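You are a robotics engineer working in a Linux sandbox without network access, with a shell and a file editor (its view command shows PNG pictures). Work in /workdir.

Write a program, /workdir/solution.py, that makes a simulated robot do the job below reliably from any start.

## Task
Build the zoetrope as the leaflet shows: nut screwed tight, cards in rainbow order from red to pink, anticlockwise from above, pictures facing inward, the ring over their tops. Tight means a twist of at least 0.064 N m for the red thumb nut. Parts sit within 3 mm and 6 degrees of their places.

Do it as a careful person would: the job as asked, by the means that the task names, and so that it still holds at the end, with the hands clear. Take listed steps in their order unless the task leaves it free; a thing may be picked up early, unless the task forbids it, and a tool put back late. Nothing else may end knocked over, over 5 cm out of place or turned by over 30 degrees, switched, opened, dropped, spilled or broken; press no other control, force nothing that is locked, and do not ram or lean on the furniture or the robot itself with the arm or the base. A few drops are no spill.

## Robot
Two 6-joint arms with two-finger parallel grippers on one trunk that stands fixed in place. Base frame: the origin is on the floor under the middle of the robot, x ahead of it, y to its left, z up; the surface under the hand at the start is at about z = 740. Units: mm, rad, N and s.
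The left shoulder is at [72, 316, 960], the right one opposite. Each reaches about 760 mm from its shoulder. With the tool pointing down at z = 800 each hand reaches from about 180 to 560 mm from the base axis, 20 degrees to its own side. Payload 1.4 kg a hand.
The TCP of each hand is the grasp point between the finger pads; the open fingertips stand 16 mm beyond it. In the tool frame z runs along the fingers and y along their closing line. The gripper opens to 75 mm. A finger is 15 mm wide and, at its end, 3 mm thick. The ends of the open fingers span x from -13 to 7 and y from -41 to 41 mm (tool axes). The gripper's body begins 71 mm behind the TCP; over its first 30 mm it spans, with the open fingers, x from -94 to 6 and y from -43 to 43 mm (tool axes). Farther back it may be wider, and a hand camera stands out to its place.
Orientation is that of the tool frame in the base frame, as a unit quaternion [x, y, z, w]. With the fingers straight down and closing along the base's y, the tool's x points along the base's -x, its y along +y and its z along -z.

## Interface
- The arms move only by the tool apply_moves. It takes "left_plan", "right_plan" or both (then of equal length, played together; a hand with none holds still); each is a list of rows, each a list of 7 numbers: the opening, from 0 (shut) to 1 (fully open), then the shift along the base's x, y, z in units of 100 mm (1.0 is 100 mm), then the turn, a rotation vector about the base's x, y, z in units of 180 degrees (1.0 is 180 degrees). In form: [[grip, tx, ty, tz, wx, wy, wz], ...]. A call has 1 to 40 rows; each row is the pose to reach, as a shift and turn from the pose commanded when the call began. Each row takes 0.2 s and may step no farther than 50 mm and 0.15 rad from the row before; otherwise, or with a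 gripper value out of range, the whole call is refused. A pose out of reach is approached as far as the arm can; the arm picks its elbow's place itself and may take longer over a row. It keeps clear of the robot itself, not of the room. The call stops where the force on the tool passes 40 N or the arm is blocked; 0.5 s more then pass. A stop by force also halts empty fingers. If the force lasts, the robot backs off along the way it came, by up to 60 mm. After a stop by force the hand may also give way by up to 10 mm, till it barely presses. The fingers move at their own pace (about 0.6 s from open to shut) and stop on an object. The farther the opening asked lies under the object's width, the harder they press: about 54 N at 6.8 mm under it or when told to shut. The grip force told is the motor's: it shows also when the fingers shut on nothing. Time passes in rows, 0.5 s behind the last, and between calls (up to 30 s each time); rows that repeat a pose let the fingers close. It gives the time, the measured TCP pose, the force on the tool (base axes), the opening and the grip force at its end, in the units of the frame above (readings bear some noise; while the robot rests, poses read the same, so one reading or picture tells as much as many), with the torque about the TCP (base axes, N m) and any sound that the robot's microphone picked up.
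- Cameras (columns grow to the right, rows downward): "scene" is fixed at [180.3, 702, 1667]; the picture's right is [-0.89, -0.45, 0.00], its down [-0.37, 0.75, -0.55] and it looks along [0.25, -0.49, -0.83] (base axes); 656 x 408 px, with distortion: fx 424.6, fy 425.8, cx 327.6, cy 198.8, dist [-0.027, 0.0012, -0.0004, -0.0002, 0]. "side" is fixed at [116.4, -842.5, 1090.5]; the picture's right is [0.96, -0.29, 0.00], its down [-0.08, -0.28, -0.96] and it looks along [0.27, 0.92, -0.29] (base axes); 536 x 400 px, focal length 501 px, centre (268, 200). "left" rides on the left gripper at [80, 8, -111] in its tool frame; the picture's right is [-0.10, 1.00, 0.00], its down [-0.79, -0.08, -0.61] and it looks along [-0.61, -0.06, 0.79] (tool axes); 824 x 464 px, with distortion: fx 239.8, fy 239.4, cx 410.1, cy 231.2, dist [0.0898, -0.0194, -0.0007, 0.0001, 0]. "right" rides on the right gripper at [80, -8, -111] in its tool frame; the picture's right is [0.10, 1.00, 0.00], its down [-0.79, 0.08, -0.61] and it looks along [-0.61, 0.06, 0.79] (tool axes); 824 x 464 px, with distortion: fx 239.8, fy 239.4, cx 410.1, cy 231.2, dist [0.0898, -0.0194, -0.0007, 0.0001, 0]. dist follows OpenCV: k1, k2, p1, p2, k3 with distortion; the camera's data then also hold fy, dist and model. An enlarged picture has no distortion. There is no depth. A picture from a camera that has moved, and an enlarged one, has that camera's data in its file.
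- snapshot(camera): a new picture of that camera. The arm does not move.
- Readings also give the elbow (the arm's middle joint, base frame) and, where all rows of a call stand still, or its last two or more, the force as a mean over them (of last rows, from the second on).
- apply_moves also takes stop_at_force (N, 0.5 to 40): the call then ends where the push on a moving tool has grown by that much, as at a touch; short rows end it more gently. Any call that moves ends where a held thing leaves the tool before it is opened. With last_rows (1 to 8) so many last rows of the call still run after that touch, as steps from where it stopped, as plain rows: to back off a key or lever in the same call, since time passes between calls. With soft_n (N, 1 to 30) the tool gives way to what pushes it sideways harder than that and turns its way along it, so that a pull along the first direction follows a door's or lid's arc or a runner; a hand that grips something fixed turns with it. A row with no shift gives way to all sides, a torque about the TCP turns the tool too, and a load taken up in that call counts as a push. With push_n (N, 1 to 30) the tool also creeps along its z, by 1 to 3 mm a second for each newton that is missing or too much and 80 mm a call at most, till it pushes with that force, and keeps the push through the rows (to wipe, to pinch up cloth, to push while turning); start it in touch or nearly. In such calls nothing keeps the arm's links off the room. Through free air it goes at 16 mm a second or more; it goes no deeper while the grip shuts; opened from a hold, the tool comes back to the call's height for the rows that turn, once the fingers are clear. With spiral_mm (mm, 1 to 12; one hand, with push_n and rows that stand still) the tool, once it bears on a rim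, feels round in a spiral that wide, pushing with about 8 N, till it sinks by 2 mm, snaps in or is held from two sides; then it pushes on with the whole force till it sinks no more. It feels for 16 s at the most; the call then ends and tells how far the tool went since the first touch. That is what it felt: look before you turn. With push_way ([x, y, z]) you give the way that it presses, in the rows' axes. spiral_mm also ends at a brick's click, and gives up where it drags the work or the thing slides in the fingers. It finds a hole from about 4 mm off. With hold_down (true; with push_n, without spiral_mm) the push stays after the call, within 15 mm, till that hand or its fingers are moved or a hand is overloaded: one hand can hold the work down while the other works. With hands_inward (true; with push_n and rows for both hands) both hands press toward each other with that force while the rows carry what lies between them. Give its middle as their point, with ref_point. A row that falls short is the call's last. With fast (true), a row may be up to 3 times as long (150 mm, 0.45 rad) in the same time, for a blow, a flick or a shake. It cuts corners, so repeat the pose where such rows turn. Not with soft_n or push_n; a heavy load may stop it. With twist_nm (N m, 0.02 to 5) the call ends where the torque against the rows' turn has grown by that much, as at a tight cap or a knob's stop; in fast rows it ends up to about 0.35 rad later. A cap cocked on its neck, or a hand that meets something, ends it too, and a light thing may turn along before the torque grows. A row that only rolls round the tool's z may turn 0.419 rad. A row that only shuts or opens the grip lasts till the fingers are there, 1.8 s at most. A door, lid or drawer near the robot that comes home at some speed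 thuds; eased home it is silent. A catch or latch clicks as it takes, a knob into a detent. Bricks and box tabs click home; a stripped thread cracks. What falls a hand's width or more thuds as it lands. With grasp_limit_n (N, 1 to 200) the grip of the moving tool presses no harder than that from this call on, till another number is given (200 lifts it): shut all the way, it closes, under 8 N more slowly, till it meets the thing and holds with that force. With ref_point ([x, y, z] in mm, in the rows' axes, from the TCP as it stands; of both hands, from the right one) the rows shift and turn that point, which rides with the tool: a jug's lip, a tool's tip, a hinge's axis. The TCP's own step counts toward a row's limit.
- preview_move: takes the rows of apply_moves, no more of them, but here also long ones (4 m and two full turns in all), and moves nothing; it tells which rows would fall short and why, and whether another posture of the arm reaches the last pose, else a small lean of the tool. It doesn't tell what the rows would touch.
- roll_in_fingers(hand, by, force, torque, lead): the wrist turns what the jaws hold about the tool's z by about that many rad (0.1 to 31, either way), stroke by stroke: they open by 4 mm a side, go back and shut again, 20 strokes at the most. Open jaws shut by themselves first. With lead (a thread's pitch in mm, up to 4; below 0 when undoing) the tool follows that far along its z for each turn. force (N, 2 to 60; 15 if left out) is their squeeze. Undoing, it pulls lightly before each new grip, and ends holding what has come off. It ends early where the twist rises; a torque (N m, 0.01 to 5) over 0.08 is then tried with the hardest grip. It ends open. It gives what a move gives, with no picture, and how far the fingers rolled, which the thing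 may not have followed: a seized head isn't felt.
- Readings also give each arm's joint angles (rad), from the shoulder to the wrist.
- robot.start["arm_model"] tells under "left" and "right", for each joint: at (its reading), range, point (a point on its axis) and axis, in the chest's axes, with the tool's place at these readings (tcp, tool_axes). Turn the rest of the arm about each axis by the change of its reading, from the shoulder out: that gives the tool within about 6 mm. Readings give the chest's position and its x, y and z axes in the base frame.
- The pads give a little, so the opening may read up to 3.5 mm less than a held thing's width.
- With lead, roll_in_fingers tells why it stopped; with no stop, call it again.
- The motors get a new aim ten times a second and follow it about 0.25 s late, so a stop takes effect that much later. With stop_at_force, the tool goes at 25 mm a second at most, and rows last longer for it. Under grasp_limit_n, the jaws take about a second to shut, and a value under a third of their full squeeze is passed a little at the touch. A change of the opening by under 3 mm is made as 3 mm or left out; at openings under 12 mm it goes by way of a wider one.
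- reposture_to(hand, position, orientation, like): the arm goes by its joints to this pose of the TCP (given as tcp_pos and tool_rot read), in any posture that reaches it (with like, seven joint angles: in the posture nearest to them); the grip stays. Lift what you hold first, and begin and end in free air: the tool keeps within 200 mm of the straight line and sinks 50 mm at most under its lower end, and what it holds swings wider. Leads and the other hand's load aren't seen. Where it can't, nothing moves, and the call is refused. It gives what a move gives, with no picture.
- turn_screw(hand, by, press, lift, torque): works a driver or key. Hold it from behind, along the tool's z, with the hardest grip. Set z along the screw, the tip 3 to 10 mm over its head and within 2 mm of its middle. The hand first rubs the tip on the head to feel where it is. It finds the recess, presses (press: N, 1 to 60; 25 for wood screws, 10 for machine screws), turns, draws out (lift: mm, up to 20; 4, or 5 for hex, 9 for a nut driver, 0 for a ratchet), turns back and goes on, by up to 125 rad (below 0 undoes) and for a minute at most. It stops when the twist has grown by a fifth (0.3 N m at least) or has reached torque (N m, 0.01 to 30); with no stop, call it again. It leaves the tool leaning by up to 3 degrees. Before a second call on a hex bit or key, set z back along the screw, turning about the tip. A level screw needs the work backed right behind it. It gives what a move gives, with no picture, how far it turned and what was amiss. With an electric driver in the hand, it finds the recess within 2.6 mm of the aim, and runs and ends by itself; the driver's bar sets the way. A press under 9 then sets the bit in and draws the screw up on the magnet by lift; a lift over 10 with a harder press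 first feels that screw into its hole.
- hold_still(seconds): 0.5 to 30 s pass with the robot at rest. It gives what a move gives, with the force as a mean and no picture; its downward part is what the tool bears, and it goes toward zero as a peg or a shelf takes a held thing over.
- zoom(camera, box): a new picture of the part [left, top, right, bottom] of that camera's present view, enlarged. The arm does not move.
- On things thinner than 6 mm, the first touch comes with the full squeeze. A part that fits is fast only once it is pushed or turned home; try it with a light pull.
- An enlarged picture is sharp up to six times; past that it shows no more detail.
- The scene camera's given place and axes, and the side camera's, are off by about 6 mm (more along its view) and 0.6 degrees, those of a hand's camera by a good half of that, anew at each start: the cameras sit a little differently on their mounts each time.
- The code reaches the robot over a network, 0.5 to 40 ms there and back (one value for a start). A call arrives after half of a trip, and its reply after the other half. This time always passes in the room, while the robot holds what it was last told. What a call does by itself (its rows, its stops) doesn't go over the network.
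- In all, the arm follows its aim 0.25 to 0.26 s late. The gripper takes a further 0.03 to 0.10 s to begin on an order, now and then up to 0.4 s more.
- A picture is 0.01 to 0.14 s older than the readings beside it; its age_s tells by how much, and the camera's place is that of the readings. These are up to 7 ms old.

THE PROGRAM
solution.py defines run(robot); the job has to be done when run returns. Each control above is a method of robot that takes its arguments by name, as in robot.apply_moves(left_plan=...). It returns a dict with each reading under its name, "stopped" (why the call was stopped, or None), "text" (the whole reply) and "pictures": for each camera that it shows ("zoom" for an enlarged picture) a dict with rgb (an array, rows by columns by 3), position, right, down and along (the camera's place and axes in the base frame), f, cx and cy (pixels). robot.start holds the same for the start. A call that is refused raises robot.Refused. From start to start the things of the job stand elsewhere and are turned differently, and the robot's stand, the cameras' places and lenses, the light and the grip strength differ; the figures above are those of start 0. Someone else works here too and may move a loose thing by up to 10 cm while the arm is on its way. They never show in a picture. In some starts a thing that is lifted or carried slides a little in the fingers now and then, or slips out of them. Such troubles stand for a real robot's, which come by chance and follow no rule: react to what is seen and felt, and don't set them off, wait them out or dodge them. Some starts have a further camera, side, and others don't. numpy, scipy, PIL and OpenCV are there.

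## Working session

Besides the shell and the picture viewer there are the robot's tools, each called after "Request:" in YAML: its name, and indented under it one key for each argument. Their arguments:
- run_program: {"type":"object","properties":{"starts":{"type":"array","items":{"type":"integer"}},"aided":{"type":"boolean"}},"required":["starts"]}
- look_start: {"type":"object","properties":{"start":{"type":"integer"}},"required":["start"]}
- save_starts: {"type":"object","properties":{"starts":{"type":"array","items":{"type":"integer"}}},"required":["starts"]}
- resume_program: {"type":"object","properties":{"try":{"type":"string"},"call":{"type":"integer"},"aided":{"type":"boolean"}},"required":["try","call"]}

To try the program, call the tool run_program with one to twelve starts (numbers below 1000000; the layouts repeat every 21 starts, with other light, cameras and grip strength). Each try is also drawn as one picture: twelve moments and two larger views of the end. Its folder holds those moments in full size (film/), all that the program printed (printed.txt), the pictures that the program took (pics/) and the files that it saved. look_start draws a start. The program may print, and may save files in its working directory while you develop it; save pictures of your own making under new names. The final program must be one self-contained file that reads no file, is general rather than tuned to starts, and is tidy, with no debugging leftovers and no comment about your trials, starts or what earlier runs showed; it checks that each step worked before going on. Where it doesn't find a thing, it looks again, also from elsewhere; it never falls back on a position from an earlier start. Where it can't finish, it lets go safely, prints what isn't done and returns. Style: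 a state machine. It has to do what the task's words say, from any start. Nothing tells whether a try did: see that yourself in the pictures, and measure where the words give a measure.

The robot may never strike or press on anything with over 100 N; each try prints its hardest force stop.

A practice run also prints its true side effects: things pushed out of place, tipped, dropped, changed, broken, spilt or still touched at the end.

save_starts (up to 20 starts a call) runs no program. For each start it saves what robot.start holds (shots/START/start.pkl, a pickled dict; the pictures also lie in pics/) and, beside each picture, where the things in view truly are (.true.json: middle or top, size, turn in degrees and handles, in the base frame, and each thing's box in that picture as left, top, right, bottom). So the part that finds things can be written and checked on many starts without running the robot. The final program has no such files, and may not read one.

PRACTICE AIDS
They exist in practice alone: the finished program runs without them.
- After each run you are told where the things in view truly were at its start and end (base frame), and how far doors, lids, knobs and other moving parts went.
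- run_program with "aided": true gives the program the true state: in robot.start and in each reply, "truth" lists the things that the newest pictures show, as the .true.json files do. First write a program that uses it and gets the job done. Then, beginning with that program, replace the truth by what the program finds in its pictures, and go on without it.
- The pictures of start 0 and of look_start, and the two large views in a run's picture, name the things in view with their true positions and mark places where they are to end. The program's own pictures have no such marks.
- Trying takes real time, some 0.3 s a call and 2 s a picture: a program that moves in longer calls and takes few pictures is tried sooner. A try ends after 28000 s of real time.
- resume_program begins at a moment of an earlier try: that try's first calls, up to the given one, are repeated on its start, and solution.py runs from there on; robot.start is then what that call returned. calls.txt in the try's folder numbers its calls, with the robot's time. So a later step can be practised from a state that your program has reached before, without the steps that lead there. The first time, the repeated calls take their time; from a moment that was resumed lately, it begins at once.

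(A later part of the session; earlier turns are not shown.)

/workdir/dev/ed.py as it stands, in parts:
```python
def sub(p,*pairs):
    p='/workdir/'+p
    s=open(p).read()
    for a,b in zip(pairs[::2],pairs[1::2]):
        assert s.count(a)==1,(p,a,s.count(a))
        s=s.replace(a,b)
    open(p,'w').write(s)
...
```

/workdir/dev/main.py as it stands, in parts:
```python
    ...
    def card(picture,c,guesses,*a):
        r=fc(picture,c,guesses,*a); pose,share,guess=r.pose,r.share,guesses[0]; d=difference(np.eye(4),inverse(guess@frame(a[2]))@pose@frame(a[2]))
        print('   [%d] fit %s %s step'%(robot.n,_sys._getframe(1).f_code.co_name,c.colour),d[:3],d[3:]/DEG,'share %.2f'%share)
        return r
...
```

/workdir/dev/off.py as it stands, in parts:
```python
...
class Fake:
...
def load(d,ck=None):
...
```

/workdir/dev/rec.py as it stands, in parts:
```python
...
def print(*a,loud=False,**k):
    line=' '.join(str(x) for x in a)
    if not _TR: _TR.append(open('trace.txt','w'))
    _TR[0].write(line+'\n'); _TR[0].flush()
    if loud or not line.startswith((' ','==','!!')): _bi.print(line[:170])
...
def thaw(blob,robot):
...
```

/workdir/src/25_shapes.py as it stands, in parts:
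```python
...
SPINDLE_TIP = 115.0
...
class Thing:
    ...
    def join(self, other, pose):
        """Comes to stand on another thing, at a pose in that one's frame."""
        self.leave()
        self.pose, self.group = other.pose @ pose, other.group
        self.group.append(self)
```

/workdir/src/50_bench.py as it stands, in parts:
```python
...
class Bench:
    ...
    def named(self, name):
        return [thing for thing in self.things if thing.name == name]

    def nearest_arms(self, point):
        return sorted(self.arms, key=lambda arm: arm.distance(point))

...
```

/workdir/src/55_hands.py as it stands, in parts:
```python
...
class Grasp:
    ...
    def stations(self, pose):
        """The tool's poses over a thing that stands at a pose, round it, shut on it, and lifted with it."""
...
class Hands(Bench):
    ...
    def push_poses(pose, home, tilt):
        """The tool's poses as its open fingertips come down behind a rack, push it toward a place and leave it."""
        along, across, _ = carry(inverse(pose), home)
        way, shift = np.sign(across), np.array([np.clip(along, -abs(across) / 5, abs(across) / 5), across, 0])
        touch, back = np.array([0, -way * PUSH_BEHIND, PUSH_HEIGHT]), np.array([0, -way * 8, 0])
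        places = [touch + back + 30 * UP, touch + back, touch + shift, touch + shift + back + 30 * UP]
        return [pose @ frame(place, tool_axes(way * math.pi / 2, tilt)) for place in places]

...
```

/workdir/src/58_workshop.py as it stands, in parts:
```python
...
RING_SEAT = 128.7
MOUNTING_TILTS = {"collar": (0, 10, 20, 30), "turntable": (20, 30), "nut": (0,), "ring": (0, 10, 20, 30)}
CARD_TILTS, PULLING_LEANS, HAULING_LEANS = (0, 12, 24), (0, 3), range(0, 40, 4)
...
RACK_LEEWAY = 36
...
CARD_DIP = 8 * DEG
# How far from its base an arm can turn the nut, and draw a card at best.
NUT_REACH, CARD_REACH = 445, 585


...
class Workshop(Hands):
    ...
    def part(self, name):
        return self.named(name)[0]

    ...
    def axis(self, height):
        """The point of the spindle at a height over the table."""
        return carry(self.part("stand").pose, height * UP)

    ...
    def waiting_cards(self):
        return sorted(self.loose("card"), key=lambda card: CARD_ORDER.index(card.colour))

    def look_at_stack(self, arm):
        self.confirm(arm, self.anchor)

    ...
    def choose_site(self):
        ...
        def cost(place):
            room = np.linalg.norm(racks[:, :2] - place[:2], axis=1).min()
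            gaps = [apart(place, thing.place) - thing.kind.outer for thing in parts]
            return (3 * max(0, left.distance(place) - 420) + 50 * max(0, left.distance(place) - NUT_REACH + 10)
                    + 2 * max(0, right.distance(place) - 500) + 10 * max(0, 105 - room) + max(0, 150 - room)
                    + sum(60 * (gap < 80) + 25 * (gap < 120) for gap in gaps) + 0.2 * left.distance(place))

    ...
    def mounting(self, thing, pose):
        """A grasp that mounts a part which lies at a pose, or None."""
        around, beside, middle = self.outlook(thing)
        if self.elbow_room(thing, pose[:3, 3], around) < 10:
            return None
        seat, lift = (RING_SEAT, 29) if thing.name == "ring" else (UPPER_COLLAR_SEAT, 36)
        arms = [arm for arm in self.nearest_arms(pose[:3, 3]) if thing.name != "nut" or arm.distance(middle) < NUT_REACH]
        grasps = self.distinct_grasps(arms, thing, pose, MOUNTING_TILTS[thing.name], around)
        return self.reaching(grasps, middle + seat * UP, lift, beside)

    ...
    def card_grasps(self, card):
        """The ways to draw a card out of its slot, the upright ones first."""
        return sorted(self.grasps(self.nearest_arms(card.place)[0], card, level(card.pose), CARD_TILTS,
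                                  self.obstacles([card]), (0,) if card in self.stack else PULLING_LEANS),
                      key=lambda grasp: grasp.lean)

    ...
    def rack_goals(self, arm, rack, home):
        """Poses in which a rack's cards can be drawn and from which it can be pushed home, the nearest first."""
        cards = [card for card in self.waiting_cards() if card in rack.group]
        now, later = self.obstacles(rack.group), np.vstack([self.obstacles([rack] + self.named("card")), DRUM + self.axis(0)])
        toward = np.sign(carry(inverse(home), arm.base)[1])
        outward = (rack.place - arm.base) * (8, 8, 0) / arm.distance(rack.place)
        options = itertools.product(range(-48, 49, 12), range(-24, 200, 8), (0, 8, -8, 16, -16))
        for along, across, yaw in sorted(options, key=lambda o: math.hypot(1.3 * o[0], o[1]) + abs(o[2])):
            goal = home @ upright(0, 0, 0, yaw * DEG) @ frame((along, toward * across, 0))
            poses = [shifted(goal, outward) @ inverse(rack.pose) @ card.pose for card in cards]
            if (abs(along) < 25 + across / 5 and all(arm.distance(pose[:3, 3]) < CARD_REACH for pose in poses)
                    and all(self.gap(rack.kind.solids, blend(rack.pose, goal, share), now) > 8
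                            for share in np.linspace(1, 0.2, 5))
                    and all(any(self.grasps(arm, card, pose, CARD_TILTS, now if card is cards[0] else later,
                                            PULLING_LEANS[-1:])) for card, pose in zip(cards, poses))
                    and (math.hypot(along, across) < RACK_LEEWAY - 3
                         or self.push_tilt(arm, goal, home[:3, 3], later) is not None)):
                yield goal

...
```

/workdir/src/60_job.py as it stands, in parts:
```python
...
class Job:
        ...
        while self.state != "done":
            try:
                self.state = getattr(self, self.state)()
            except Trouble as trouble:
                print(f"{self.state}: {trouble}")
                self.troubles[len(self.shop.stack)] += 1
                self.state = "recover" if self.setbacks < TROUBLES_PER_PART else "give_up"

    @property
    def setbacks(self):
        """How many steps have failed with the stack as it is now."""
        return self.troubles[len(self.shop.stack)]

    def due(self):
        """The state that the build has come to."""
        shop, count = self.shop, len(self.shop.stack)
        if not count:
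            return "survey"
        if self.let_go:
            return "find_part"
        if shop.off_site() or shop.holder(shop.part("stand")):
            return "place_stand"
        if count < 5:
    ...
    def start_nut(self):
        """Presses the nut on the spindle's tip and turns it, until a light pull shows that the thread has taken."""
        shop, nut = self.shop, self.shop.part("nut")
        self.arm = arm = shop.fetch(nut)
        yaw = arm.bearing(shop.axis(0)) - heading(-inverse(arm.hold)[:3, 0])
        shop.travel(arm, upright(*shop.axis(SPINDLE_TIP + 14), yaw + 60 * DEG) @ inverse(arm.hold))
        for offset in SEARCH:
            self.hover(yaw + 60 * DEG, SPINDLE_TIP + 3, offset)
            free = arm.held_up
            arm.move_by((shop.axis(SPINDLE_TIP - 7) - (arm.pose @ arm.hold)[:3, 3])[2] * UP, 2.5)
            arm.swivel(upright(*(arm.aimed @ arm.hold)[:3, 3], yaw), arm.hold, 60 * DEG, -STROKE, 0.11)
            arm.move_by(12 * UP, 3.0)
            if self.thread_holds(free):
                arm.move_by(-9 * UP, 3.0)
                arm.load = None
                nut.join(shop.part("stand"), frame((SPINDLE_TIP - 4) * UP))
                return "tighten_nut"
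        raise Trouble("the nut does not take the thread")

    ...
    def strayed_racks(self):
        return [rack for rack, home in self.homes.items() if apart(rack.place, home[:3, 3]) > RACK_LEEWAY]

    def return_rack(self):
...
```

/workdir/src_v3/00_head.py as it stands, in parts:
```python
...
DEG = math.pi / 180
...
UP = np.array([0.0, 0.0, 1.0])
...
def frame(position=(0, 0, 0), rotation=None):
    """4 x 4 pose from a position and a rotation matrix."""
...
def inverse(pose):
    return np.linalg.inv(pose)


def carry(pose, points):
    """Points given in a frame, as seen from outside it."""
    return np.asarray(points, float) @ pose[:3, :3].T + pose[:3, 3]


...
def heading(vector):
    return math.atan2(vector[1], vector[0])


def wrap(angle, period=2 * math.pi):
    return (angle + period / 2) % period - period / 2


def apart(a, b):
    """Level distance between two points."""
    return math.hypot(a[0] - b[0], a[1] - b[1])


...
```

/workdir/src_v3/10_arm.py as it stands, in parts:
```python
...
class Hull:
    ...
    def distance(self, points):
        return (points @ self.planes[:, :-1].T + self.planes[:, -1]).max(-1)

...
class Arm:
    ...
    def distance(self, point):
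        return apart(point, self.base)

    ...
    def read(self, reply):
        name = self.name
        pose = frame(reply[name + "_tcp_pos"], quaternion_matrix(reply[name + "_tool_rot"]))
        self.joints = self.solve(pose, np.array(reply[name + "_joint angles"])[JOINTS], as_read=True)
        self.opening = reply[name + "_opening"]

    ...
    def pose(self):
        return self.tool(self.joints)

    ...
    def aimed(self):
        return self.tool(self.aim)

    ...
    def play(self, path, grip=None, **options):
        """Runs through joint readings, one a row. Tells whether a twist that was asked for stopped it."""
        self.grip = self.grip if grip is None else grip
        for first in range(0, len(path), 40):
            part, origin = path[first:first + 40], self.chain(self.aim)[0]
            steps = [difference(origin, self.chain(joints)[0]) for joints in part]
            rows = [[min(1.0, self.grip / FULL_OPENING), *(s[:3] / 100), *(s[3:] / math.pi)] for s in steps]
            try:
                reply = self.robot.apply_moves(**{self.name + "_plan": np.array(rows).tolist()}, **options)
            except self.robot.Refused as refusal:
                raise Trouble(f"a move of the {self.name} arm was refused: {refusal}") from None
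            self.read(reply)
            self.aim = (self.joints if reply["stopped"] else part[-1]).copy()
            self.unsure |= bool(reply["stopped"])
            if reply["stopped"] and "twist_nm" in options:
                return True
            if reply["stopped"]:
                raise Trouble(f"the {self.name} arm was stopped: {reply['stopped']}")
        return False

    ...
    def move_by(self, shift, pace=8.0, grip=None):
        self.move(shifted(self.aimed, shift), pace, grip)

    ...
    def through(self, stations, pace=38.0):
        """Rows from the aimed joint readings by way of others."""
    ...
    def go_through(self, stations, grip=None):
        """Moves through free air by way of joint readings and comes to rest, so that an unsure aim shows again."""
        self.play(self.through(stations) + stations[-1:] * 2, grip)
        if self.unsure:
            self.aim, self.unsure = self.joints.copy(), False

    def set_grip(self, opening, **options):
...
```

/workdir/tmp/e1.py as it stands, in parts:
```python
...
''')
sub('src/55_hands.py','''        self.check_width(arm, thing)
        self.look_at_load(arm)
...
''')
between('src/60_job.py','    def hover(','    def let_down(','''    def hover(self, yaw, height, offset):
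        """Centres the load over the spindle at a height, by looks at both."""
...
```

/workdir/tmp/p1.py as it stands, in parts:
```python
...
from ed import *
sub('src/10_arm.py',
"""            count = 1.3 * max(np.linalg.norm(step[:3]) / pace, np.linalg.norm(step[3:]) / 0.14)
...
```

View /workdir/tmp/m.png

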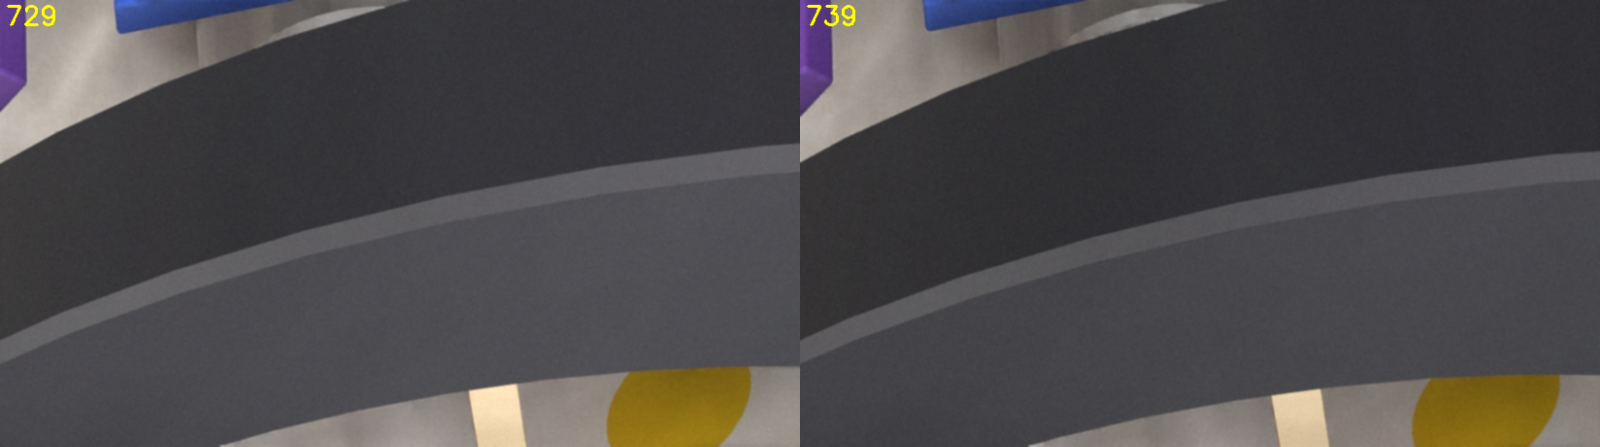

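```bash
cd /workdir; cat dev/off.py; cat dev/fake.py
```

```text
"""offline harness: loads src and a recorded run"""
import sys,glob,pickle,os,json,time,numpy as np,cv2
sys.path.insert(0,'/workdir/dev')
from kin import layout
for _f in sorted(glob.glob('/workdir/src/*.py')):
    exec(compile(open(_f).read(),_f,'exec'),globals())
np.set_printoptions(precision=2,suppress=True,linewidth=170)
class Fake:
    def __init__(s,st): s.start=st
exec(open('/workdir/dev/rec.py').read()); del print
FILES={}
def load(d,ck=None):
    st,log=pickle.load(open(d+'/calls.pkl','rb'))
    r=Fake(st)
    if ck:
        global STATE
        STATE=thaw(open(ck,'rb').read(),r); B=getattr(STATE,'hands',STATE); arms={a.name:a for a in B.arms}; n0=int(ck.split('_')[-1][:-4])
    else: arms={n:Arm(r,n) for n in('left','right')}; n0=0
    pics={}; files=[f for f in sorted(glob.glob(d+'/pics/*.png'),key=lambda f:int(os.path.basename(f).split('_')[0])) if not os.path.basename(f).startswith('000_')]
    files=files[len(files)-sum(l[0] in('zoom','snapshot') for l in log):]
    for i,(name,kw,rep) in enumerate(log):
        if 'left_tcp_pos' in rep:
            for a in arms.values():
                if name not in('zoom','snapshot') : a.read(rep)
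        if name in('zoom','snapshot'): f=files.pop(0)
        if name in('zoom','snapshot'): FILES[i+1+n0]=f
        if name in('zoom','snapshot') and kw['camera'] in arms:
            key='zoom' if name=='zoom' else kw['camera']
            data=dict(rep['pictures'][key]); data['rgb']=cv2.imread(f)[...,::-1]
            p=arms[kw['camera']].placed(data); p.n=i+1+n0; p.zoom=name=='zoom'; pics[p.n]=p
    return arms,pics,log
def truth(s):
    out={}
    for t in layout(s%21): out.setdefault(t['name'],[]).append(t)
    return out
def overlay(p,items,scale=2,crop=None,gain=1.3,margin=0.015,reach=3,camera=None):
    """items: list of (pose, outlines)"""
    im=np.clip(p.image*gain,0,255).astype(np.uint8); im=cv2.resize(im,None,fx=scale,fy=scale,interpolation=cv2.INTER_CUBIC)
    allp=[]
    for pose,ol in items:
        ic=inverse(p.pose if camera is None else camera)@pose
        for o in ol(inverse(ic)[:3,3]):
            seen=carry(ic,o.points); px=p.pixels(seen)[p.shows(seen,margin)]; allp.append(px)
            for u in px: cv2.circle(im,tuple(((u+.5)*scale*16-8).round().astype(int)),20,(0,255,0),-1,cv2.LINE_AA,4)
        if reach:
            sg=Sighting.of_edges(p,ic,ol,reach,margin)
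            for u in sg.targets: cv2.circle(im,tuple(((u+.5)*scale*16-8).round().astype(int)),14,(255,0,255),-1,cv2.LINE_AA,4)
    if crop:
        px=np.vstack(allp)
        if len(px):
            lo=np.maximum(0,(px.min(0)-crop)*scale).astype(int); hi=((px.max(0)+crop)*scale).astype(int); im=im[lo[1]:hi[1],lo[0]:hi[0]]
    return im
def tile(ims,cols,path='/workdir/tmp/m.png',size=None):
    if size: ims=[cv2.resize(i,None,fx=min(size[0]/i.shape[1],size[1]/i.shape[0]),fy=min(size[0]/i.shape[1],size[1]/i.shape[0]),interpolation=cv2.INTER_AREA) for i in ims]
    h=max(i.shape[0] for i in ims); w=max(i.shape[1] for i in ims)
    ims=[np.pad(i,((0,h-i.shape[0]),(0,w-i.shape[1]),(0,0))) for i in ims]
    while len(ims)%cols: ims.append(ims[0]*0)
    cv2.imwrite(path,np.vstack([np.hstack(ims[i:i+cols]) for i in range(0,len(ims),cols)])[...,::-1])
def replay(d,ck):
    """job of a checkpoint, and the run's pictures located by its calibration"""
    d='/workdir/runs/'+d
    st,log=pickle.load(open(d+'/calls.pkl','rb'))
    job=thaw(open(d+'/ck_%04d.pkl'%ck,'rb').read(),Fake(st))
    arms,pics,log=load(d); job.hands=getattr(job,'shop',None) or job.hands; A={a.name:a for a in job.hands.arms}
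    for p in pics.values(): p.arm=A[p.arm.name]; p.locate()
    return job,pics,log
"""kinematic dry run of the planning: python3 dev/fake.py 0,1,r5,... [-v]"""
import sys; sys.path.insert(0,'/workdir/dev')
from off import *
ROOMS=pickle.load(open('/workdir/tmp/rooms.pkl','rb'))
FAR={11:(688,274,21),17:(650,462,26),12:(568,361,-9),15:(532,459,-10)}
NAMES={'stan':'stand','coll':'collar','turn':'turntable','ring':'ring','nut':'nut','rack':'rack'}
def known(s):
    out=[]
    for t in layout(s):
        if 'card' in t['name'] and 'rack' not in t['name']: continue
        n=NAMES.get(t['name'].split()[-1][:4])
        if n: out.append((n,t['centre'][0],t['centre'][1],t['yaw']*DEG if n=='rack' else 0))
    if sum(o[0]=='rack' for o in out)<2:
        f=glob.glob('/workdir/runs/0*_start%d/ck_00[34]*.pkl'%s)
        if f and s not in FAR:
            blob=pickle.loads(open(sorted(f)[-1],'rb').read())
            j=thaw(open(sorted(f)[-1],'rb').read(),None); B=getattr(j,'hands',None) or j.shop
            r=max(B.named('rack'),key=lambda r:r.place[0]); out.append(('rack',*r.place[:2],heading(r.pose[:3,0])))
        else: out.append(('rack',*FAR[s][:2],(90+FAR[s][2])*DEG))
    return out
def mk(o): return Thing(o[0],upright(o[1],o[2],TABLE,o[3]))
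def make(key):
    if not key.startswith('r'):
        s=int(key); things=[mk(o) for o in known(s)]; room=ROOMS.get(s)
    else:
        rng=np.random.default_rng(int(key[1:])); room=None
        while True:
            s=rng.integers(20); base=known(s)
            things=[mk((n,x+rng.normal(0,8),y+rng.normal(0,15),a+rng.normal(0,0.06))) for n,x,y,a in base if n=='rack']
            edge=min(o[1]-(KINDS[o[0]].outer if o[0]!='rack' else 30) for o in base)
            ok=True
            for n in('stand','turntable','ring','collar','collar','nut'):
                for k in range(200):
                    o=[o for o in known(rng.integers(20)) if o[0]==n]; o=o[rng.integers(len(o))]
                    t=mk((n,o[1]+rng.normal(0,25),o[2]+rng.normal(0,25),0))
                    pts=np.vstack([u.surface for u in things])
                    if Hands.elbow_room(t,t.place,pts)>(30 if t.kind.outer<20 else 20) and t.place[0]-t.kind.outer>edge and min(apart(t.place,(60,300)),apart(t.place,(60,-300)))<712: things.append(t); break
                else: ok=False
            if ok: break
    if room is None:
        edge=min(t.surface[:,0].min() for t in things)-25
        room=np.clip(np.minimum(np.minimum(GRID[...,0]-edge,edge+480-GRID[...,0]),GRID[...,1]+520),0,None)
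    racks=sorted([t for t in things if t.name=='rack'],key=lambda r:r.place[0])
    for rack,cols in zip(racks,(('red','pink','yellow','blue'),('teal','orange','purple','green'))):
        if rack.pose[1,0]<0: rack.pose=rack.pose@upright(0,0,0,math.pi)
        for along,c in zip(RACK_SLOTS,cols):
            t=Thing('card',np.eye(4)); t.join(rack,frame((along,0,RACK_FLOOR))); t.colour,t.label=c,c+' card'; things.append(t)
    return things,room
class Sim:
    Refused=RuntimeError
    def __init__(s): s.start=pickle.load(open('/workdir/shots/0/start.pkl','rb')); s.t=0; s.calls=0
LOG=[]; TARGET=[None]
def play(a,path,grip=None,**o):
    a.grip=a.grip if grip is None else grip
    poses=[a.chain(j)[0] for j in [a.aim]+list(path)]
    for p,q in zip(poses,poses[1:]):
        d=difference(p,q); k=3 if o.get('fast') else 1
        assert np.linalg.norm(d[:3])<50*k and np.linalg.norm(d[3:])<0.15*k,('row too long',d)
    a.robot.t+=0.2*len(path)+1; a.robot.calls+=1
    a.aim=path[-1].copy(); a.joints=a.aim.copy()
    if a.grip==0:
        near=[t for t in SHOP.things if t.kind.width and np.linalg.norm(t.surface-a.pose[:3,3],axis=1).min()<20]
        t=a.load or TARGET[0] or (min(near,key=lambda t:np.linalg.norm(t.surface-carry(a.pose,8*UP),axis=1).min()-5*(t.name=='nut')) if near else None)
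        a.opening=t.kind.width-0.5 if t else 0
    else: a.opening=a.grip
    return 'twist_nm' in o
Arm.play=play
Arm.snapshot=lambda a:None
Bench.glance=lambda s,a,p:None
Bench.look=lambda s,a,t,reach=8:(t.move_to(t.resting),True)[1]
Bench.standing_card=lambda s,a,c,x,y:c.pose
def lal(s,a): a.load.move_to(a.pose@a.hold)
Bench.look_at_load=lal
Bench.find_in=lambda s,p,t:True
Job.height_on_spindle=lambda s,t,g: NUT_SEAT if t.name=='nut' else g
Job.thread_holds=lambda s,f:True
Job.ring_miss=lambda s:np.zeros(3)
Bench.peek=lambda s,a,t:None
Job.touch_down=lambda s:s.arm.move_by(-16*UP)
_st=Job.stroke
Job.stroke=lambda s,a:(_st(s,a),4.0)[1]
Job.card_corners=lambda s,c,f=Job.card_corners:f(s,c)
_pick,_put,_drag,_spin=Hands.pick,Hands.put,Hands.drag,Job.spin_by
def tilt(h): return math.acos(min(1,-h[2,2]))/DEG
def pick(s,g):
    LOG.append('%s%s%s%s'%(g.arm.name[0].upper(),(g.thing.colour or g.thing.name)[:3],'t%.0f'%tilt(g.hold) if tilt(g.hold)>1 else '','/%.0f'%(g.lean/DEG) if g.lean else '')); TARGET[0]=g.thing; _pick(s,g); TARGET[0]=None
def put(s,a,p): LOG[-1]+='>%d,%d'%(p[0],p[1]); _put(s,a,p)
def drag(s,a,t,h,sh): LOG.append('DRAG %s %.0f t%.0f'%(t.name,np.linalg.norm(sh),tilt(h))); _drag(s,a,t,h,sh)
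def spin(s,g,a): LOG.append('SPIN %.0f'%(a/DEG)); _spin(s,g,a)
Hands.pick,Hands.put,Hands.drag,Job.spin_by=pick,put,drag,spin
_haul,_push=Hands.haul,Hands.push
def haul(s,g,goal):
    r=g.thing.group[0]; d=difference(r.pose,goal); LOG.append('HAUL %s/%.0f %.0f,%.0f y%.0f'%(g.thing.colour[:3],g.lean/DEG,d[0],d[1],d[5]/DEG)); TARGET[0]=g.thing; _haul(s,g,goal); TARGET[0]=None
def push(s,a,r,h,t): _push(s,a,r,h,t); LOG.append('PUSH t%.0f rest %.0f'%(t/DEG,apart(r.place,h)))
Hands.haul,Hands.push=haul,push
def dry(key):
    global SHOP
    things,room=make(key); r=Sim(); job=Job(r); SHOP=job.shop; LOG.clear()
    if '-v' in sys.argv: print(' | '.join('%s %d,%d'%(t.name[:4],*t.place[:2])+(' y%d'%(heading(t.pose[:3,0])/DEG) if t.name=='rack' else '') for t in things if not t.colour))
    def survey(s,aside): s.things,s.room=things,room
    Bench.survey=survey
    import off; out=[]; off.print=lambda *a:out.append(' '.join(map(str,a)))
    t=time.time()
    try: job.run()
    finally: del off.print
    print(key,'OK' if len(out)==1 else 'TROUBLE' if out[-1].startswith('The z') else 'FAILED','%.0fs cpu, %d calls %.0fs:'%(time.time()-t,r.calls,r.t),' '.join(LOG) if len(out)>1 or '-q' not in sys.argv else '')
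    for l in list(dict.fromkeys(out[:-1]))[:4]: print('     ',l)
    return job
if __name__=='__main__':
    for k in sys.argv[1].split(','): dry(k)
```

```bash
cd /workdir; grep -H "pick(.* ring" runs/0[34]*/trace.txt | cut -c1-100; grep -H "push(\|haul(" runs/0[34]*/trace.txt | cut -c1-120
```

```text
runs/031_start1/trace.txt: [596 t=758] pick(right, ring, tilt0)
runs/031_start5/trace.txt: [591 t=731] pick(right, ring, tilt0)
runs/031_start6/trace.txt: [550 t=676] pick(right, ring, tilt0)
runs/031_start6/trace.txt: [556 t=686] pick(right, ring, tilt0)
runs/032_start2/trace.txt: [667 t=876] pick(right, ring, tilt0)
runs/040_start3/trace.txt: [618 t=834] pick(right ring tilt0 lean0)
runs/040_start3/trace.txt: [652 t=871] pick(left ring tilt0 lean0)
runs/040_start3/trace.txt: [693 t=908] pick(left ring tilt0 lean0)
runs/040_start4/trace.txt: [558 t=812] pick(right ring tilt0 lean0)
runs/040_start4/trace.txt: [595 t=851] pick(left ring tilt0 lean0)
runs/040_start4/trace.txt: [619 t=877] pick(left ring tilt0 lean0)
runs/040_start4/trace.txt: [639 t=893] pick(left ring tilt0 lean0)
runs/040_start4/trace.txt: [660 t=908] pick(left ring tilt0 lean0)
runs/040_start7/trace.txt: [634 t=867] pick(right ring tilt0 lean0)
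runs/041_start25/trace.txt: [695 t=889] pick(right ring tilt0 lean0)
runs/041_start32/trace.txt: [713 t=944] pick(right ring tilt30 lean0)
runs/040_start4/trace.txt: [276 t=426] haul(left purple card tilt24 lean12, pose)
runs/040_start4/trace.txt: [549 t=798] push(left, rack, [605.91 317.41 740.  ], 0.35)
runs/040_start7/trace.txt: [320 t=467] haul(left orange card tilt24 lean8, pose)
runs/040_start7/trace.txt: [625 t=853] push(left, rack, [567.4 484.4 740. ], 0.35)
runs/041_start23/trace.txt: [370 t=508] haul(left orange card tilt0 lean4, pose)
runs/041_start25/trace.txt: [326 t=457] haul(left purple card tilt24 lean12, pose)
runs/041_start25/trace.txt: [686 t=875] push(left, rack, [605.59 316.68 740.  ], 0.35)
runs/041_start32/trace.txt: [358 t=526] haul(left orange card tilt24 lean28, pose)
runs/041_start32/trace.txt: [704 t=926] push(left, rack, [690.95 270.62 740.  ], 0.52)
runs/041_start38/trace.txt: [287 t=434] haul(left orange card tilt24 lean28, pose)
runs/041_start38/trace.txt: [616 t=826] push(left, rack, [664.74 442.18 740.  ], 0.52)
runs/041_start38/trace.txt: [627 t=846] push(left, rack, [664.74 442.18 740.  ], 0.52)
runs/041_start38/trace.txt: [646 t=870] push(left, rack, [664.74 442.18 740.  ], 0.52)
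runs/041_start38/trace.txt: [658 t=887] push(left, rack, [664.74 442.18 740.  ], 0.52)
runs/041_start38/trace.txt: [668 t=897] push(left, rack, [664.74 442.18 740.  ], 0.52)
runs/041_start38/trace.txt: [678 t=906] push(left, rack, [664.74 442.18 740.  ], 0.52)
runs/041_start38/trace.txt: [688 t=916] push(left, rack, [664.74 442.18 740.  ], 0.52)
runs/041_start38/trace.txt: [698 t=926] push(left, rack, [664.74 442.18 740.  ], 0.52)
```

```bash
cd /workdir; cp -r src src_v4; sed -i 's/"ring": (0, 10, 20, 30)}/"ring": (0, 10)}/' src/58_workshop.py; (timeout 560 python3 -u dev/fake.py 0,1,2,3,4,5,6,7,8,9 > tmp/f1.txt 2>&1 &) ; timeout 560 python3 -u dev/fake.py 10,12,13,14,15,16,17,18,19,11 > tmp/f2.txt 2>&1; cat tmp/f1.txt tmp/f2.txt | cut -c1-260
```

```text
0 OK 12s cpu, 233 calls 598s: Lcol>285,40 Lsta>372,88 Lcol Rturt20 Lcolt10 Lnut Lblu Ltea Lgre/3 Lyel Lpurt12 Lpin Lred Lora Rrin
1 OK 19s cpu, 249 calls 633s: Lnut>330,-65 Lstat20>372,52 Lcol Rturt20 Rcolt38>585,-35 Rcolt30 Lnut Lblu Lteat24 Lgre Lyel Lpur Lpin Lred SPIN 30 Lorat12 Rrin
2 OK 14s cpu, 250 calls 633s: Lstat20>372,34 Lcol Lnut>390,160 Rturt20 Lcol Lnut HAUL ora/4 -16,-1 y0 Lblu Lteat12 Lgre/3 Lyel Lpurt24 Lpin Lredt12 SPIN -30 Lorat12 Rrin
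3 OK 29s cpu, 245 calls 634s: Lstat20>378,28 DRAG collar 30 t50 Lcolt44>600,55 Lcolt30 Rturt20 Lcolt30 Lnut Lblu Ltea Lgre Lyelt12 Lpur Lpin Lredt12 SPIN 45 Lorat12 Rrin
4 OK 23s cpu, 265 calls 670s: Lstat10>420,64 Rcolt20 Rnutt10>420,-80 Rturt38>615,-125 Rturt30 Lcolt20 Lnut HAUL pur/8 -32,13 y0 Lblu Ltea/3 Lgre/3 Lyelt12 Lpurt24 Lpin Lredt12 SPIN 45 Lorat12/3 Rrin
5 OK 22s cpu, 239 calls 616s: Lsta>372,88 Rcol Rturt20 Lcolt44>600,55 Lcolt30 Lnut Lblu Ltea SPIN 30 Lgret24 Lyel Lpurt12 Lpin Lred Lora Rrin
6 OK 16s cpu, 253 calls 642s: Lnut>465,175 Lstat20>408,70 Lcol Rturt20 Rcolt38>645,-275 Rcolt30 Lnut Lblu Lteat24 Lgre/3 Lyelt12 Lpurt24 Lpin Lredt12 SPIN 45 Lorat12/3 Rrin
7 OK 28s cpu, 278 calls 726s: Lstat10>414,70 Lcol Lnutt20>525,115 Lturt38>630,175 Lturt30 Rcolt38>615,-95 Rcolt30 Lnut HAUL ora/8 -24,-40 y0 Lblut12 Ltea/3 Lgre Lyel SPIN 150 Lpurt12 Lpin Lred Lora PUSH t20 rest 16 Rrin
8 OK 25s cpu, 249 calls 646s: Lstat10>372,58 Rcol Rturt20 Lcolt44>600,55 Lcolt30 Lnut HAUL ora/0 -8,-2 y-8 Lblu Lteat24/3 Lgre Lyel Lpur Lpin Lred SPIN 30 Lorat24 Rrin
9 OK 14s cpu, 251 calls 638s: Lcol>360,145 Lstat10>372,40 Lcol Rturt20 Rcolt20 Rnut>345,-140 Lnut Lblu Lteat24/3 Lgre Lyel Lpur Lpin Lred SPIN 45 Lorat24 Rrin
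10 OK 31s cpu, 247 calls 613s: Lstat10>372,88 Rcolt30 Rturt20 Rcolt44>585,-35 Rcolt30 Lnut Lblu Ltea/3 SPIN 30 Lgret24/3 Lyel Lpur/3 Lpin Lredt12 Lora/3 Rrin
12 OK 19s cpu, 242 calls 614s: Lstat30>372,46 Lcol Rturt20 Rcolt38>585,-35 Rcolt30 Lnut Lblu Ltea Lgret24/3 Lyel Lpurt24 SPIN 45 Lpin Lred Lora Rrin
13 OK 15s cpu, 250 calls 649s: Lcol>495,70 Lstat30>402,34 Lcolt10 Rturt20 Lcolt10 Lnut HAUL ora/0 -8,1 y8 Lblu Ltea Lgret24/3 Lyel Lpurt24 SPIN 60 Lpint12 Lred Lora Rrin
14 OK 19s cpu, 248 calls 624s: Lstat10>372,4 Lcolt30 Lnut>420,115 Rturt30 Lcolt38>600,70 Lcolt30 Lnut Lblu Lteat24 Lgre Lyel Lpur Lpint12 SPIN 45 Lredt12 Lorat12 Rrin
15 OK 12s cpu, 241 calls 630s: Lcol>480,40 Lsta>372,88 Lcol Rturt30 Lcolt30 Lnut Lblut12 Ltea Lgret24/3 Lyel Lpurt24 SPIN -120 Lpin Lred Lora Rrin
16 OK 15s cpu, 252 calls 649s: Lcol>495,55 Lstat10>372,22 Lcolt10 Rnutt20>480,70 Rturt20 Lcolt20 Lnut Lblu Ltea Lgret24 Lyel Lpurt12 SPIN 45 Lpint12 Lred Lora Rrin
17 OK 146s cpu, 268 calls 701s: Lstat10>420,124 Rcolt30 Rturt30 Lcolt38>630,160 Lcolt30 Lnut HAUL pur/20 -99,-35 y0 Lblu Lteat24/3 Lgre Lyel Lpur Lpin Lred SPIN 30 Lorat24 PUSH t30 rest 0 Rrin>435,-155 Lrin
18 OK 26s cpu, 262 calls 707s: Lstat38>414,64 Lcol Rnutt10>420,-80 Lturt52>570,-5 Rturt30 Lcolt10 Lnut HAUL ora/0 -16,1 y0 Lblut12 Ltea Lgret24/3 Lyel SPIN 150 Lpur Lpin Lred Lorat12 Rrin
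19 OK 15s cpu, 250 calls 637s: Lcol>300,-20 Lstat10>384,34 Rcol Rturt20 Rcol Rnut>345,-140 Lnut Lblu Ltea Lgre Lyelt12 Lpur Lpin Lredt12 SPIN 45 Lorat12 Rrin
11 OK 125s cpu, 291 calls 770s: Lsta>468,154 Lcolt20 DRAG turntable 30 t55 Lturt52>570,25 Lturt30 Lcolt20 DRAG nut 75 t60 Rnutt38>480,-5 Lnut HAUL ora/28 -124,37 y-16 Lblu Lteat24 Lgre Lyelt12 Lpur/3 Lpin Lredt12 SPIN 45 Lorat24 PUSH t30 rest 24 Rrin>495,-95 L
```

```bash
cd /workdir; grep -n "next: haul_rack" runs/04*/trace.txt; grep -A12 "haul(" runs/041_start38/trace.txt | cut -c1-150; grep -A60 "push(" runs/041_start38/trace.txt | grep -v "^ *\[.*slots" | head -50 | cut -c1-150
```

```text
runs/040_start4/trace.txt:167:== checkpoint 276 t=426 next: haul_rack (cpu 0)
runs/040_start7/trace.txt:183:== checkpoint 320 t=467 next: haul_rack (cpu 0)
runs/041_start23/trace.txt:231:== checkpoint 370 t=508 next: haul_rack (cpu 0)
runs/041_start25/trace.txt:181:== checkpoint 326 t=457 next: haul_rack (cpu 0)
runs/041_start32/trace.txt:197:== checkpoint 358 t=526 next: haul_rack (cpu 0)
runs/041_start38/trace.txt:168:== checkpoint 287 t=434 next: haul_rack (cpu 0)
 [287 t=434] haul(left orange card tilt24 lean28, pose)
   [290] fit look rack step [ 2.62 -4.08 -0.03] [-0.   -0.01  0.44] share 0.93 at [667.45 446.2  739.97]
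   [291] fit standing_card orange step [-1.99  0.24 -1.1 ] [-1.62 -0.38  0.01] share 1.00
   [304] fit look rack step [ 2.19 -1.65  1.12] [ 0.03  0.01 -0.12] share 1.00 at [563.07 368.61 741.12]
== checkpoint 304 t=473 next: take_card (cpu 7)
 [304 t=473] pick(left blue card tilt12 lean0)
   [307] fit look rack step [ 4.28 -1.25 -1.08] [0.03 0.13 0.19] share 1.00 at [456.65 472.97 738.92]
   [308] fit standing_card blue step [-1.48  0.63  1.42] [-1.69 -0.16  0.12] share 0.93
== checkpoint 317 t=494 next: insert_card (cpu 1)
   [320] fit look_at_load blue step [ 1.01 -0.23 -0.94] [-0.08 -0.25  0.03] share 1.00
   [321] fit look turntable step [-0.68 -1.56  0.59] [-0.29  0.15 -0.  ] share 0.83 at [408.34 109.82 792.59]
   [321] fit slots share 1.00 at [408.43 109.92 792.54] yaw -35.3
 [322 t=506] aim_card(blue card, 0)
 [616 t=826] push(left, rack, [664.74 442.18 740.  ], 0.52)
   [620] fit look rack step [-0.56 -1.35 -0.92] [ 0.18  0.27 -0.23] share 0.55 at [564.32 365.59 739.08]
   [625] fit look rack step [-18.09   2.52  -0.2 ] [ 0.46  0.15 -0.34] share 1.00 at [673.32 399.14 739.8 ]
!! TROUBLE at call 625
return_rack: the rack is not back in its place
== checkpoint 627 t=846 next: return_rack (cpu 0)
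 [627 t=846] push(left, rack, [664.74 442.18 740.  ], 0.52)
   [630] fit look rack step [-2.51  0.72 -1.53] [ 0.51  0.06 -0.11] share 1.00 at [673.22 396.53 738.47]
   [635] fit look rack step [ 0.28  2.52 -1.03] [ 0.48  0.02 -0.08] share 1.00 at [673.54 397.51 738.97]
!! TROUBLE at call 635
return_rack: the rack is not back in its place
 [637 t=855] find_again(nut)
   [641] fit look nut step [-2.77 -0.16  0.49] [-0.04 -0.07 -0.  ] share 0.80 at [408.42 111.3  844.99]
 [641 t=861] find_again(ring)
   [646] fit look ring step [ 1.63 -0.64 -2.83] [-0.2  -0.12  0.  ] share 0.92 at [ 524.38 -315.46  737.17]
== checkpoint 646 t=870 next: return_rack (cpu 1)
 [646 t=870] push(left, rack, [664.74 442.18 740.  ], 0.52)
   [651] fit look rack step [ 0.3   0.23 -1.75] [ 0.45 -0.   -0.03] share 1.00 at [673.24 397.75 738.25]
   [656] fit look rack step [-0.17  1.74 -0.83] [ 0.45  0.05 -0.07] share 1.00 at [674.04 398.27 739.17]
!! TROUBLE at call 656
return_rack: the rack is not back in its place
== checkpoint 658 t=887 next: return_rack (cpu 0)
 [658 t=887] push(left, rack, [664.74 442.18 740.  ], 0.52)
   [661] fit look rack step [-0.09  0.41 -1.06] [ 0.48  0.07 -0.06] share 1.00 at [673.66 398.08 738.94]
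   [666] fit look rack step [-0.84  1.88 -1.15] [ 0.5   0.03 -0.11] share 1.00 at [673.94 397.7  738.85]
!! TROUBLE at call 666
return_rack: the rack is not back in its place
== checkpoint 668 t=897 next: return_rack (cpu 0)
 [668 t=897] push(left, rack, [664.74 442.18 740.  ], 0.52)
   [671] fit look rack step [-0.18 -0.09 -1.57] [ 0.47  0.06 -0.03] share 1.00 at [674.07 397.54 738.43]
   [676] fit look rack step [-0.28  1.8  -1.17] [ 0.47  0.07 -0.01] share 1.00 at [673.93 397.54 738.83]
!! TROUBLE at call 676
return_rack: the rack is not back in its place
== checkpoint 678 t=906 next: return_rack (cpu 0)
 [678 t=906] push(left, rack, [664.74 442.18 740.  ], 0.52)
   [681] fit look rack step [-0.88 -0.15 -1.35] [ 0.47  0.07 -0.13] share 1.00 at [674.29 396.72 738.65]
   [686] fit look rack step [ 1.59  0.95 -1.15] [0.48 0.03 0.21] share 1.00 at [674.42 398.7  738.85]
!! TROUBLE at call 686
return_rack: the rack is not back in its place
== checkpoint 688 t=916 next: return_rack (cpu 0)
 [688 t=916] push(left, rack, [664.74 442.18 740.  ], 0.52)
   [691] fit look rack step [ 0.21  0.48 -1.29] [ 0.48  0.03 -0.01] share 1.00 at [673.9  398.79 738.71]
   [696] fit look rack step [ 0.16  1.42 -0.8 ] [ 0.51  0.06 -0.06] share 1.00 at [673.96 399.26 739.2 ]
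!! TROUBLE at call 696
return_rack: the rack is not back in its place
== checkpoint 698 t=926 next: return_rack (cpu 0)
 [698 t=926] push(left, rack, [664.74 442.18 740.  ], 0.52)
   [701] fit look rack step [-0.41 -0.06 -1.67] [0.49 0.02 0.05] share 1.00 at [674.11 398.87 738.33]
   [706] fit look rack step [-1.75  1.3  -0.87] [ 0.46  0.03 -0.19] share 1.00 at [674.53 397.42 739.13]
!! TROUBLE at call 706
```

```bash
cd /workdir; python3 - <<'E'
import sys; sys.path.insert(0,'dev')
from ed import *
sub('src/58_workshop.py','''        options = itertools.product(range(-48, 49, 12), range(-24, 200, 8), (0, 8, -8, 16, -16))
''','''        options = itertools.product(range(-30, 31, 10), range(-24, 200, 8), (0, 7, -7, 14, -14, 20, -20))
''','''            if (abs(along) < 25 + across / 5 and all(arm.distance(pose[:3, 3]) < CARD_REACH for pose in poses)
''','''            if (all(arm.distance(pose[:3, 3]) < CARD_REACH for pose in poses)
''')
sub('src/55_hands.py','''        along, across, _ = carry(inverse(pose), home)
        way, shift = np.sign(across), np.array([np.clip(along, -abs(across) / 5, abs(across) / 5), across, 0])
''','''        shift = carry(inverse(pose), home) * (0, 1, 0)
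        way = np.sign(shift[1])
''')
E
cat > tmp/g1.py <<'E'
import sys; sys.path.insert(0,'/workdir/dev')
from off import *
for run,ck in (('041_start38',287),('041_start32',358),('041_start25',326),('041_start23',370)):
    d='/workdir/runs/'+run
    st,log=pickle.load(open(d+'/calls.pkl','rb')); job=thaw(open(d+'/ck_%04d.pkl'%ck,'rb').read(),Fake(st)); shop=job.shop
    rack=next(card.group[0] for card in shop.waiting_cards() if not shop.card_grasps(card)); home=rack.pose
    arm=shop.nearest_arms(rack.place)[0]; t=time.time()
    print(run,'rack',rack.place,heading(home[:3,0])/DEG,'others',[(r.place,round(heading(r.pose[:3,0])/DEG)) for r in shop.named('rack') if r is not rack],'axis',shop.axis(0))
    for g in itertools.islice(shop.rack_goals(arm,rack,home),5):
        print('   goal',g[:3,3],'yaw %.0f'%(wrap(heading(g[:3,0])-heading(home[:3,0]))/DEG),carry(inverse(g),home[:3,3]),'%.0fs'%(time.time()-t),flush=True)
    print('  done %.0fs'%(time.time()-t))
E
timeout 550 python3 tmp/g1.py
```

```text
041_start38 rack [664.74 442.18 740.  ] 113.38608722869347 others [(array([455.74, 468.61, 740.  ]), 94)] axis [409.79 110.71 742.49]
   goal [552.44 398.73 740.  ] yaw -7 [  10. -120.    0.] 3s
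   goal [546.35 422.61 740.  ] yaw -14 [   0. -120.    0.] 4s
   goal [547.98 412.74 740.  ] yaw -14 [  10. -120.    0.] 4s
   goal [549.61 402.88 740.  ] yaw -14 [  20. -120.    0.] 4s
   goal [551.24 393.01 740.  ] yaw -14 [  30. -120.    0.] 4s
  done 4s
041_start32 rack [690.95 270.62 740.  ] 110.5210610015177 others [(array([460.88, 392.3 , 740.  ]), 92)] axis [463.64 147.75 742.39]
   goal [562.68 299.46 740.  ] yaw -20 [ -30. -128.    0.] 5s
  done 6s
041_start25 rack [605.59 316.68 740.  ] 86.9835839180095 others [(array([423.94, 342.28, 740.  ]), 84)] axis [413.84  79.74 743.6 ]
   goal [564.6  298.82 740.  ] yaw 0 [ 20. -40.   0.] 4s
   goal [557.66 319.21 740.  ] yaw 0 [  0. -48.   0.] 4s
   goal [557.13 309.22 740.  ] yaw 0 [ 10. -48.   0.] 4s
   goal [558.19 329.19 740.  ] yaw 0 [-10. -48.   0.] 4s
   goal [556.61 299.24 740.  ] yaw 0 [ 20. -48.   0.] 5s
  done 5s
041_start23 rack [572.54 392.22 740.  ] 93.50442717141775 others [(array([293.52, 366.25, 740.  ]), 96)] axis [366.02  23.49 742.29]
   goal [556.57 391.24 740.  ] yaw 0 [  0. -16.   0.] 0s
   goal [557.18 381.26 740.  ] yaw 0 [ 10. -16.   0.] 1s
   goal [555.95 401.22 740.  ] yaw 0 [-10. -16.   0.] 1s
   goal [556.8 389.3 740. ] yaw 7 [  0. -16.   0.] 1s
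   goal [556.57 393.19 740.  ] yaw -7 [  0. -16.   0.] 1s
  done 1s
```

```bash
cd /workdir; python3 - <<'E'
import sys; sys.path.insert(0,'dev')
from ed import *
sub('src/58_workshop.py','''        options = itertools.product(range(-30, 31, 10), range(-24, 200, 8), (0, 7, -7, 14, -14, 20, -20))
        for along, across, yaw in sorted(options, key=lambda o: math.hypot(1.3 * o[0], o[1]) + abs(o[2])):
''','''        options = itertools.product(range(-40, 41, 10), range(-24, 200, 6), (0, 7, -7, 14, -14, 21, -21))
        for along, across, yaw in sorted(options, key=lambda o: o[0] ** 2 / 50 + abs(o[1]) + abs(o[2])):
''','''        arms = [arm for arm in self.nearest_arms(pose[:3, 3]) if thing.name != "nut" or arm.distance(middle) < NUT_REACH]
''','''        arms = [arm for arm in self.nearest_arms(pose[:3, 3]) if arm.distance(middle) < MOUNTING_REACH[thing.name]]
''','''# How far from its base an arm can turn the nut, and draw a card at best.
NUT_REACH, CARD_REACH = 445, 585
''','''# How far from its base an arm can mount a part, and draw a card, at best.
MOUNTING_REACH, CARD_REACH = {"collar": 650, "turntable": 650, "nut": 445, "ring": 535}, 585
''','''left.distance(place) - NUT_REACH + 10)''','''left.distance(place) - MOUNTING_REACH["nut"] + 10)''')
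sub('src/60_job.py','''        return [rack for rack, home in self.homes.items() if apart(rack.place, home[:3, 3]) > RACK_LEEWAY]
''','''        """The racks that are far from their places, and that a push across their length brings nearer."""
        return [rack for rack, home in self.homes.items() if apart(rack.place, home[:3, 3]) > RACK_LEEWAY
                and abs(carry(inverse(rack.pose), home[:3, 3])[1]) > 10]
''','''                arm.move_by(-9 * UP, 3.0)
                arm.load = None
                nut.join(shop.part("stand"), frame((SPINDLE_TIP - 4) * UP))
''','''                arm.move_by(-9 * UP, 3.0)
                arm.load = None
                nut.join(shop.part("stand"), frame((SPINDLE_TIP - 4) * UP))
                shop.look_at_stack(arm)
''')
sub('src/10_arm.py','''            self.unsure |= bool(reply["stopped"])
            if reply["stopped"] and "twist_nm" in options:
                return True
            if reply["stopped"]:
''','''            if reply["stopped"] and "twist_nm" in options and "torque" in reply["stopped"]:
                return True
            if reply["stopped"]:
                self.unsure = True
''','''        """Moves through free air by way of joint readings and comes to rest, so that an unsure aim shows again."""
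        self.play(self.through(stations) + stations[-1:] * 2, grip)
        if self.unsure:
            self.aim, self.unsure = self.joints.copy(), False
''','''        """Moves through free air by way of joint readings and comes to rest, where an unsure aim shows again."""
        self.play(self.through(stations) + stations[-1:] * 2, grip)
        for _ in range(2):
            if self.unsure or self.astray > 6:
                self.play([self.aim] * 4)
        if self.unsure or self.astray > 12:
            self.aim, self.unsure = self.joints.copy(), self.load is not None
''','''    @property
    def held_up(self):''','''    @property
    def astray(self):
        """How far the tool is from its aim."""
        return math.dist(self.pose[:3, 3], self.aimed[:3, 3])

    @property
    def held_up(self):''')
E
timeout 550 python3 tmp/g1.py; grep -h "STOPPED" runs/0[34]*/trace.txt | sed 's/.*STOPPED//; s/row [0-9]*//' | cut -c1-200 | sort | uniq -c
```

```text
041_start38 rack [664.74 442.18 740.  ] 113.38608722869347 others [(array([455.74, 468.61, 740.  ]), 94)] axis [409.79 110.71 742.49]
   goal [552.44 398.73 740.  ] yaw -7 [  10. -120.    0.] 5s
   goal [546.35 422.61 740.  ] yaw -14 [   0. -120.    0.] 6s
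   goal [547.98 412.74 740.  ] yaw -14 [  10. -120.    0.] 6s
   goal [549.61 402.88 740.  ] yaw -14 [  20. -120.    0.] 7s
   goal [545.68 417.2  740.  ] yaw -21 [  20. -120.    0.] 8s
  done 8s
041_start32 rack [690.95 270.62 740.  ] 110.5210610015177 others [(array([460.88, 392.3 , 740.  ]), 92)] axis [463.64 147.75 742.39]
   goal [565.12 291.67 740.  ] yaw -21 [ -20. -126.    0.] 6s
   goal [565.2  301.67 740.  ] yaw -21 [ -30. -126.    0.] 7s
   goal [559.2  301.72 740.  ] yaw -21 [ -30. -132.    0.] 8s
   goal [565.29 311.67 740.  ] yaw -21 [ -40. -126.    0.] 8s
   goal [559.29 311.72 740.  ] yaw -21 [ -40. -132.    0.] 9s
  done 9s
041_start25 rack [605.59 316.68 740.  ] 86.9835839180095 others [(array([423.94, 342.28, 740.  ]), 84)] axis [413.84  79.74 743.6 ]
   goal [563.65 318.89 740.  ] yaw 0 [  0. -42.   0.] 5s
   goal [563.13 308.91 740.  ] yaw 0 [ 10. -42.   0.] 5s
   goal [557.66 319.21 740.  ] yaw 0 [  0. -48.   0.] 6s
   goal [563.69 313.76 740.  ] yaw 7 [  0. -42.   0.] 6s
   goal [562.6  298.92 740.  ] yaw 0 [ 20. -42.   0.] 6s
  done 6s
041_start23 rack [572.54 392.22 740.  ] 93.50442717141775 others [(array([293.52, 366.25, 740.  ]), 96)] axis [366.02  23.49 742.29]
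   goal [560.56 391.48 740.  ] yaw 0 [  0. -12.   0.] 0s
   goal [561.17 381.5  740.  ] yaw 0 [ 10. -12.   0.] 1s
   goal [554.57 391.11 740.  ] yaw 0 [  0. -18.   0.] 1s
   goal [560.74 390.03 740.  ] yaw 7 [  0. -12.   0.] 1s
   goal [561.78 371.52 740.  ] yaw 0 [ 20. -12.   0.] 1s
  done 1s
     10  stopped in  (left hand): the force on the tool passed its limit at 40 N (the readings are from after the stop); the commanded pose is now the measured one
      1  stopped in  (left hand): the force on the tool passed its limit at 44 N (the readings are from after the stop); the commanded pose is now the measured one
      1  stopped in  (left hand): the force on the tool passed its limit at 45 N (the readings are from after the stop); the commanded pose is now the measured one
      1  stopped in  (left hand): the force on the tool passed its limit at 46 N (the readings are from after the stop); the commanded pose is now the measured one
      1  stopped in  (left hand): the force on the tool passed its limit at 47 N (the readings are from after the stop); the commanded pose is now the measured one
      1  stopped in  (left hand): the force on the tool passed its limit at 48 N (the readings are from after the stop); the commanded pose is now the measured one
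      1  stopped in  (left hand): the force on the tool passed its limit at 52 N (the readings are from after the stop); the commanded pose is now the measured one
     39  stopped in  (left hand): the torque grew by the amount asked; the commanded pose is now the measured one
      2  stopped in  (right hand): the held thing left the tool; the commanded pose is now the measured one
```

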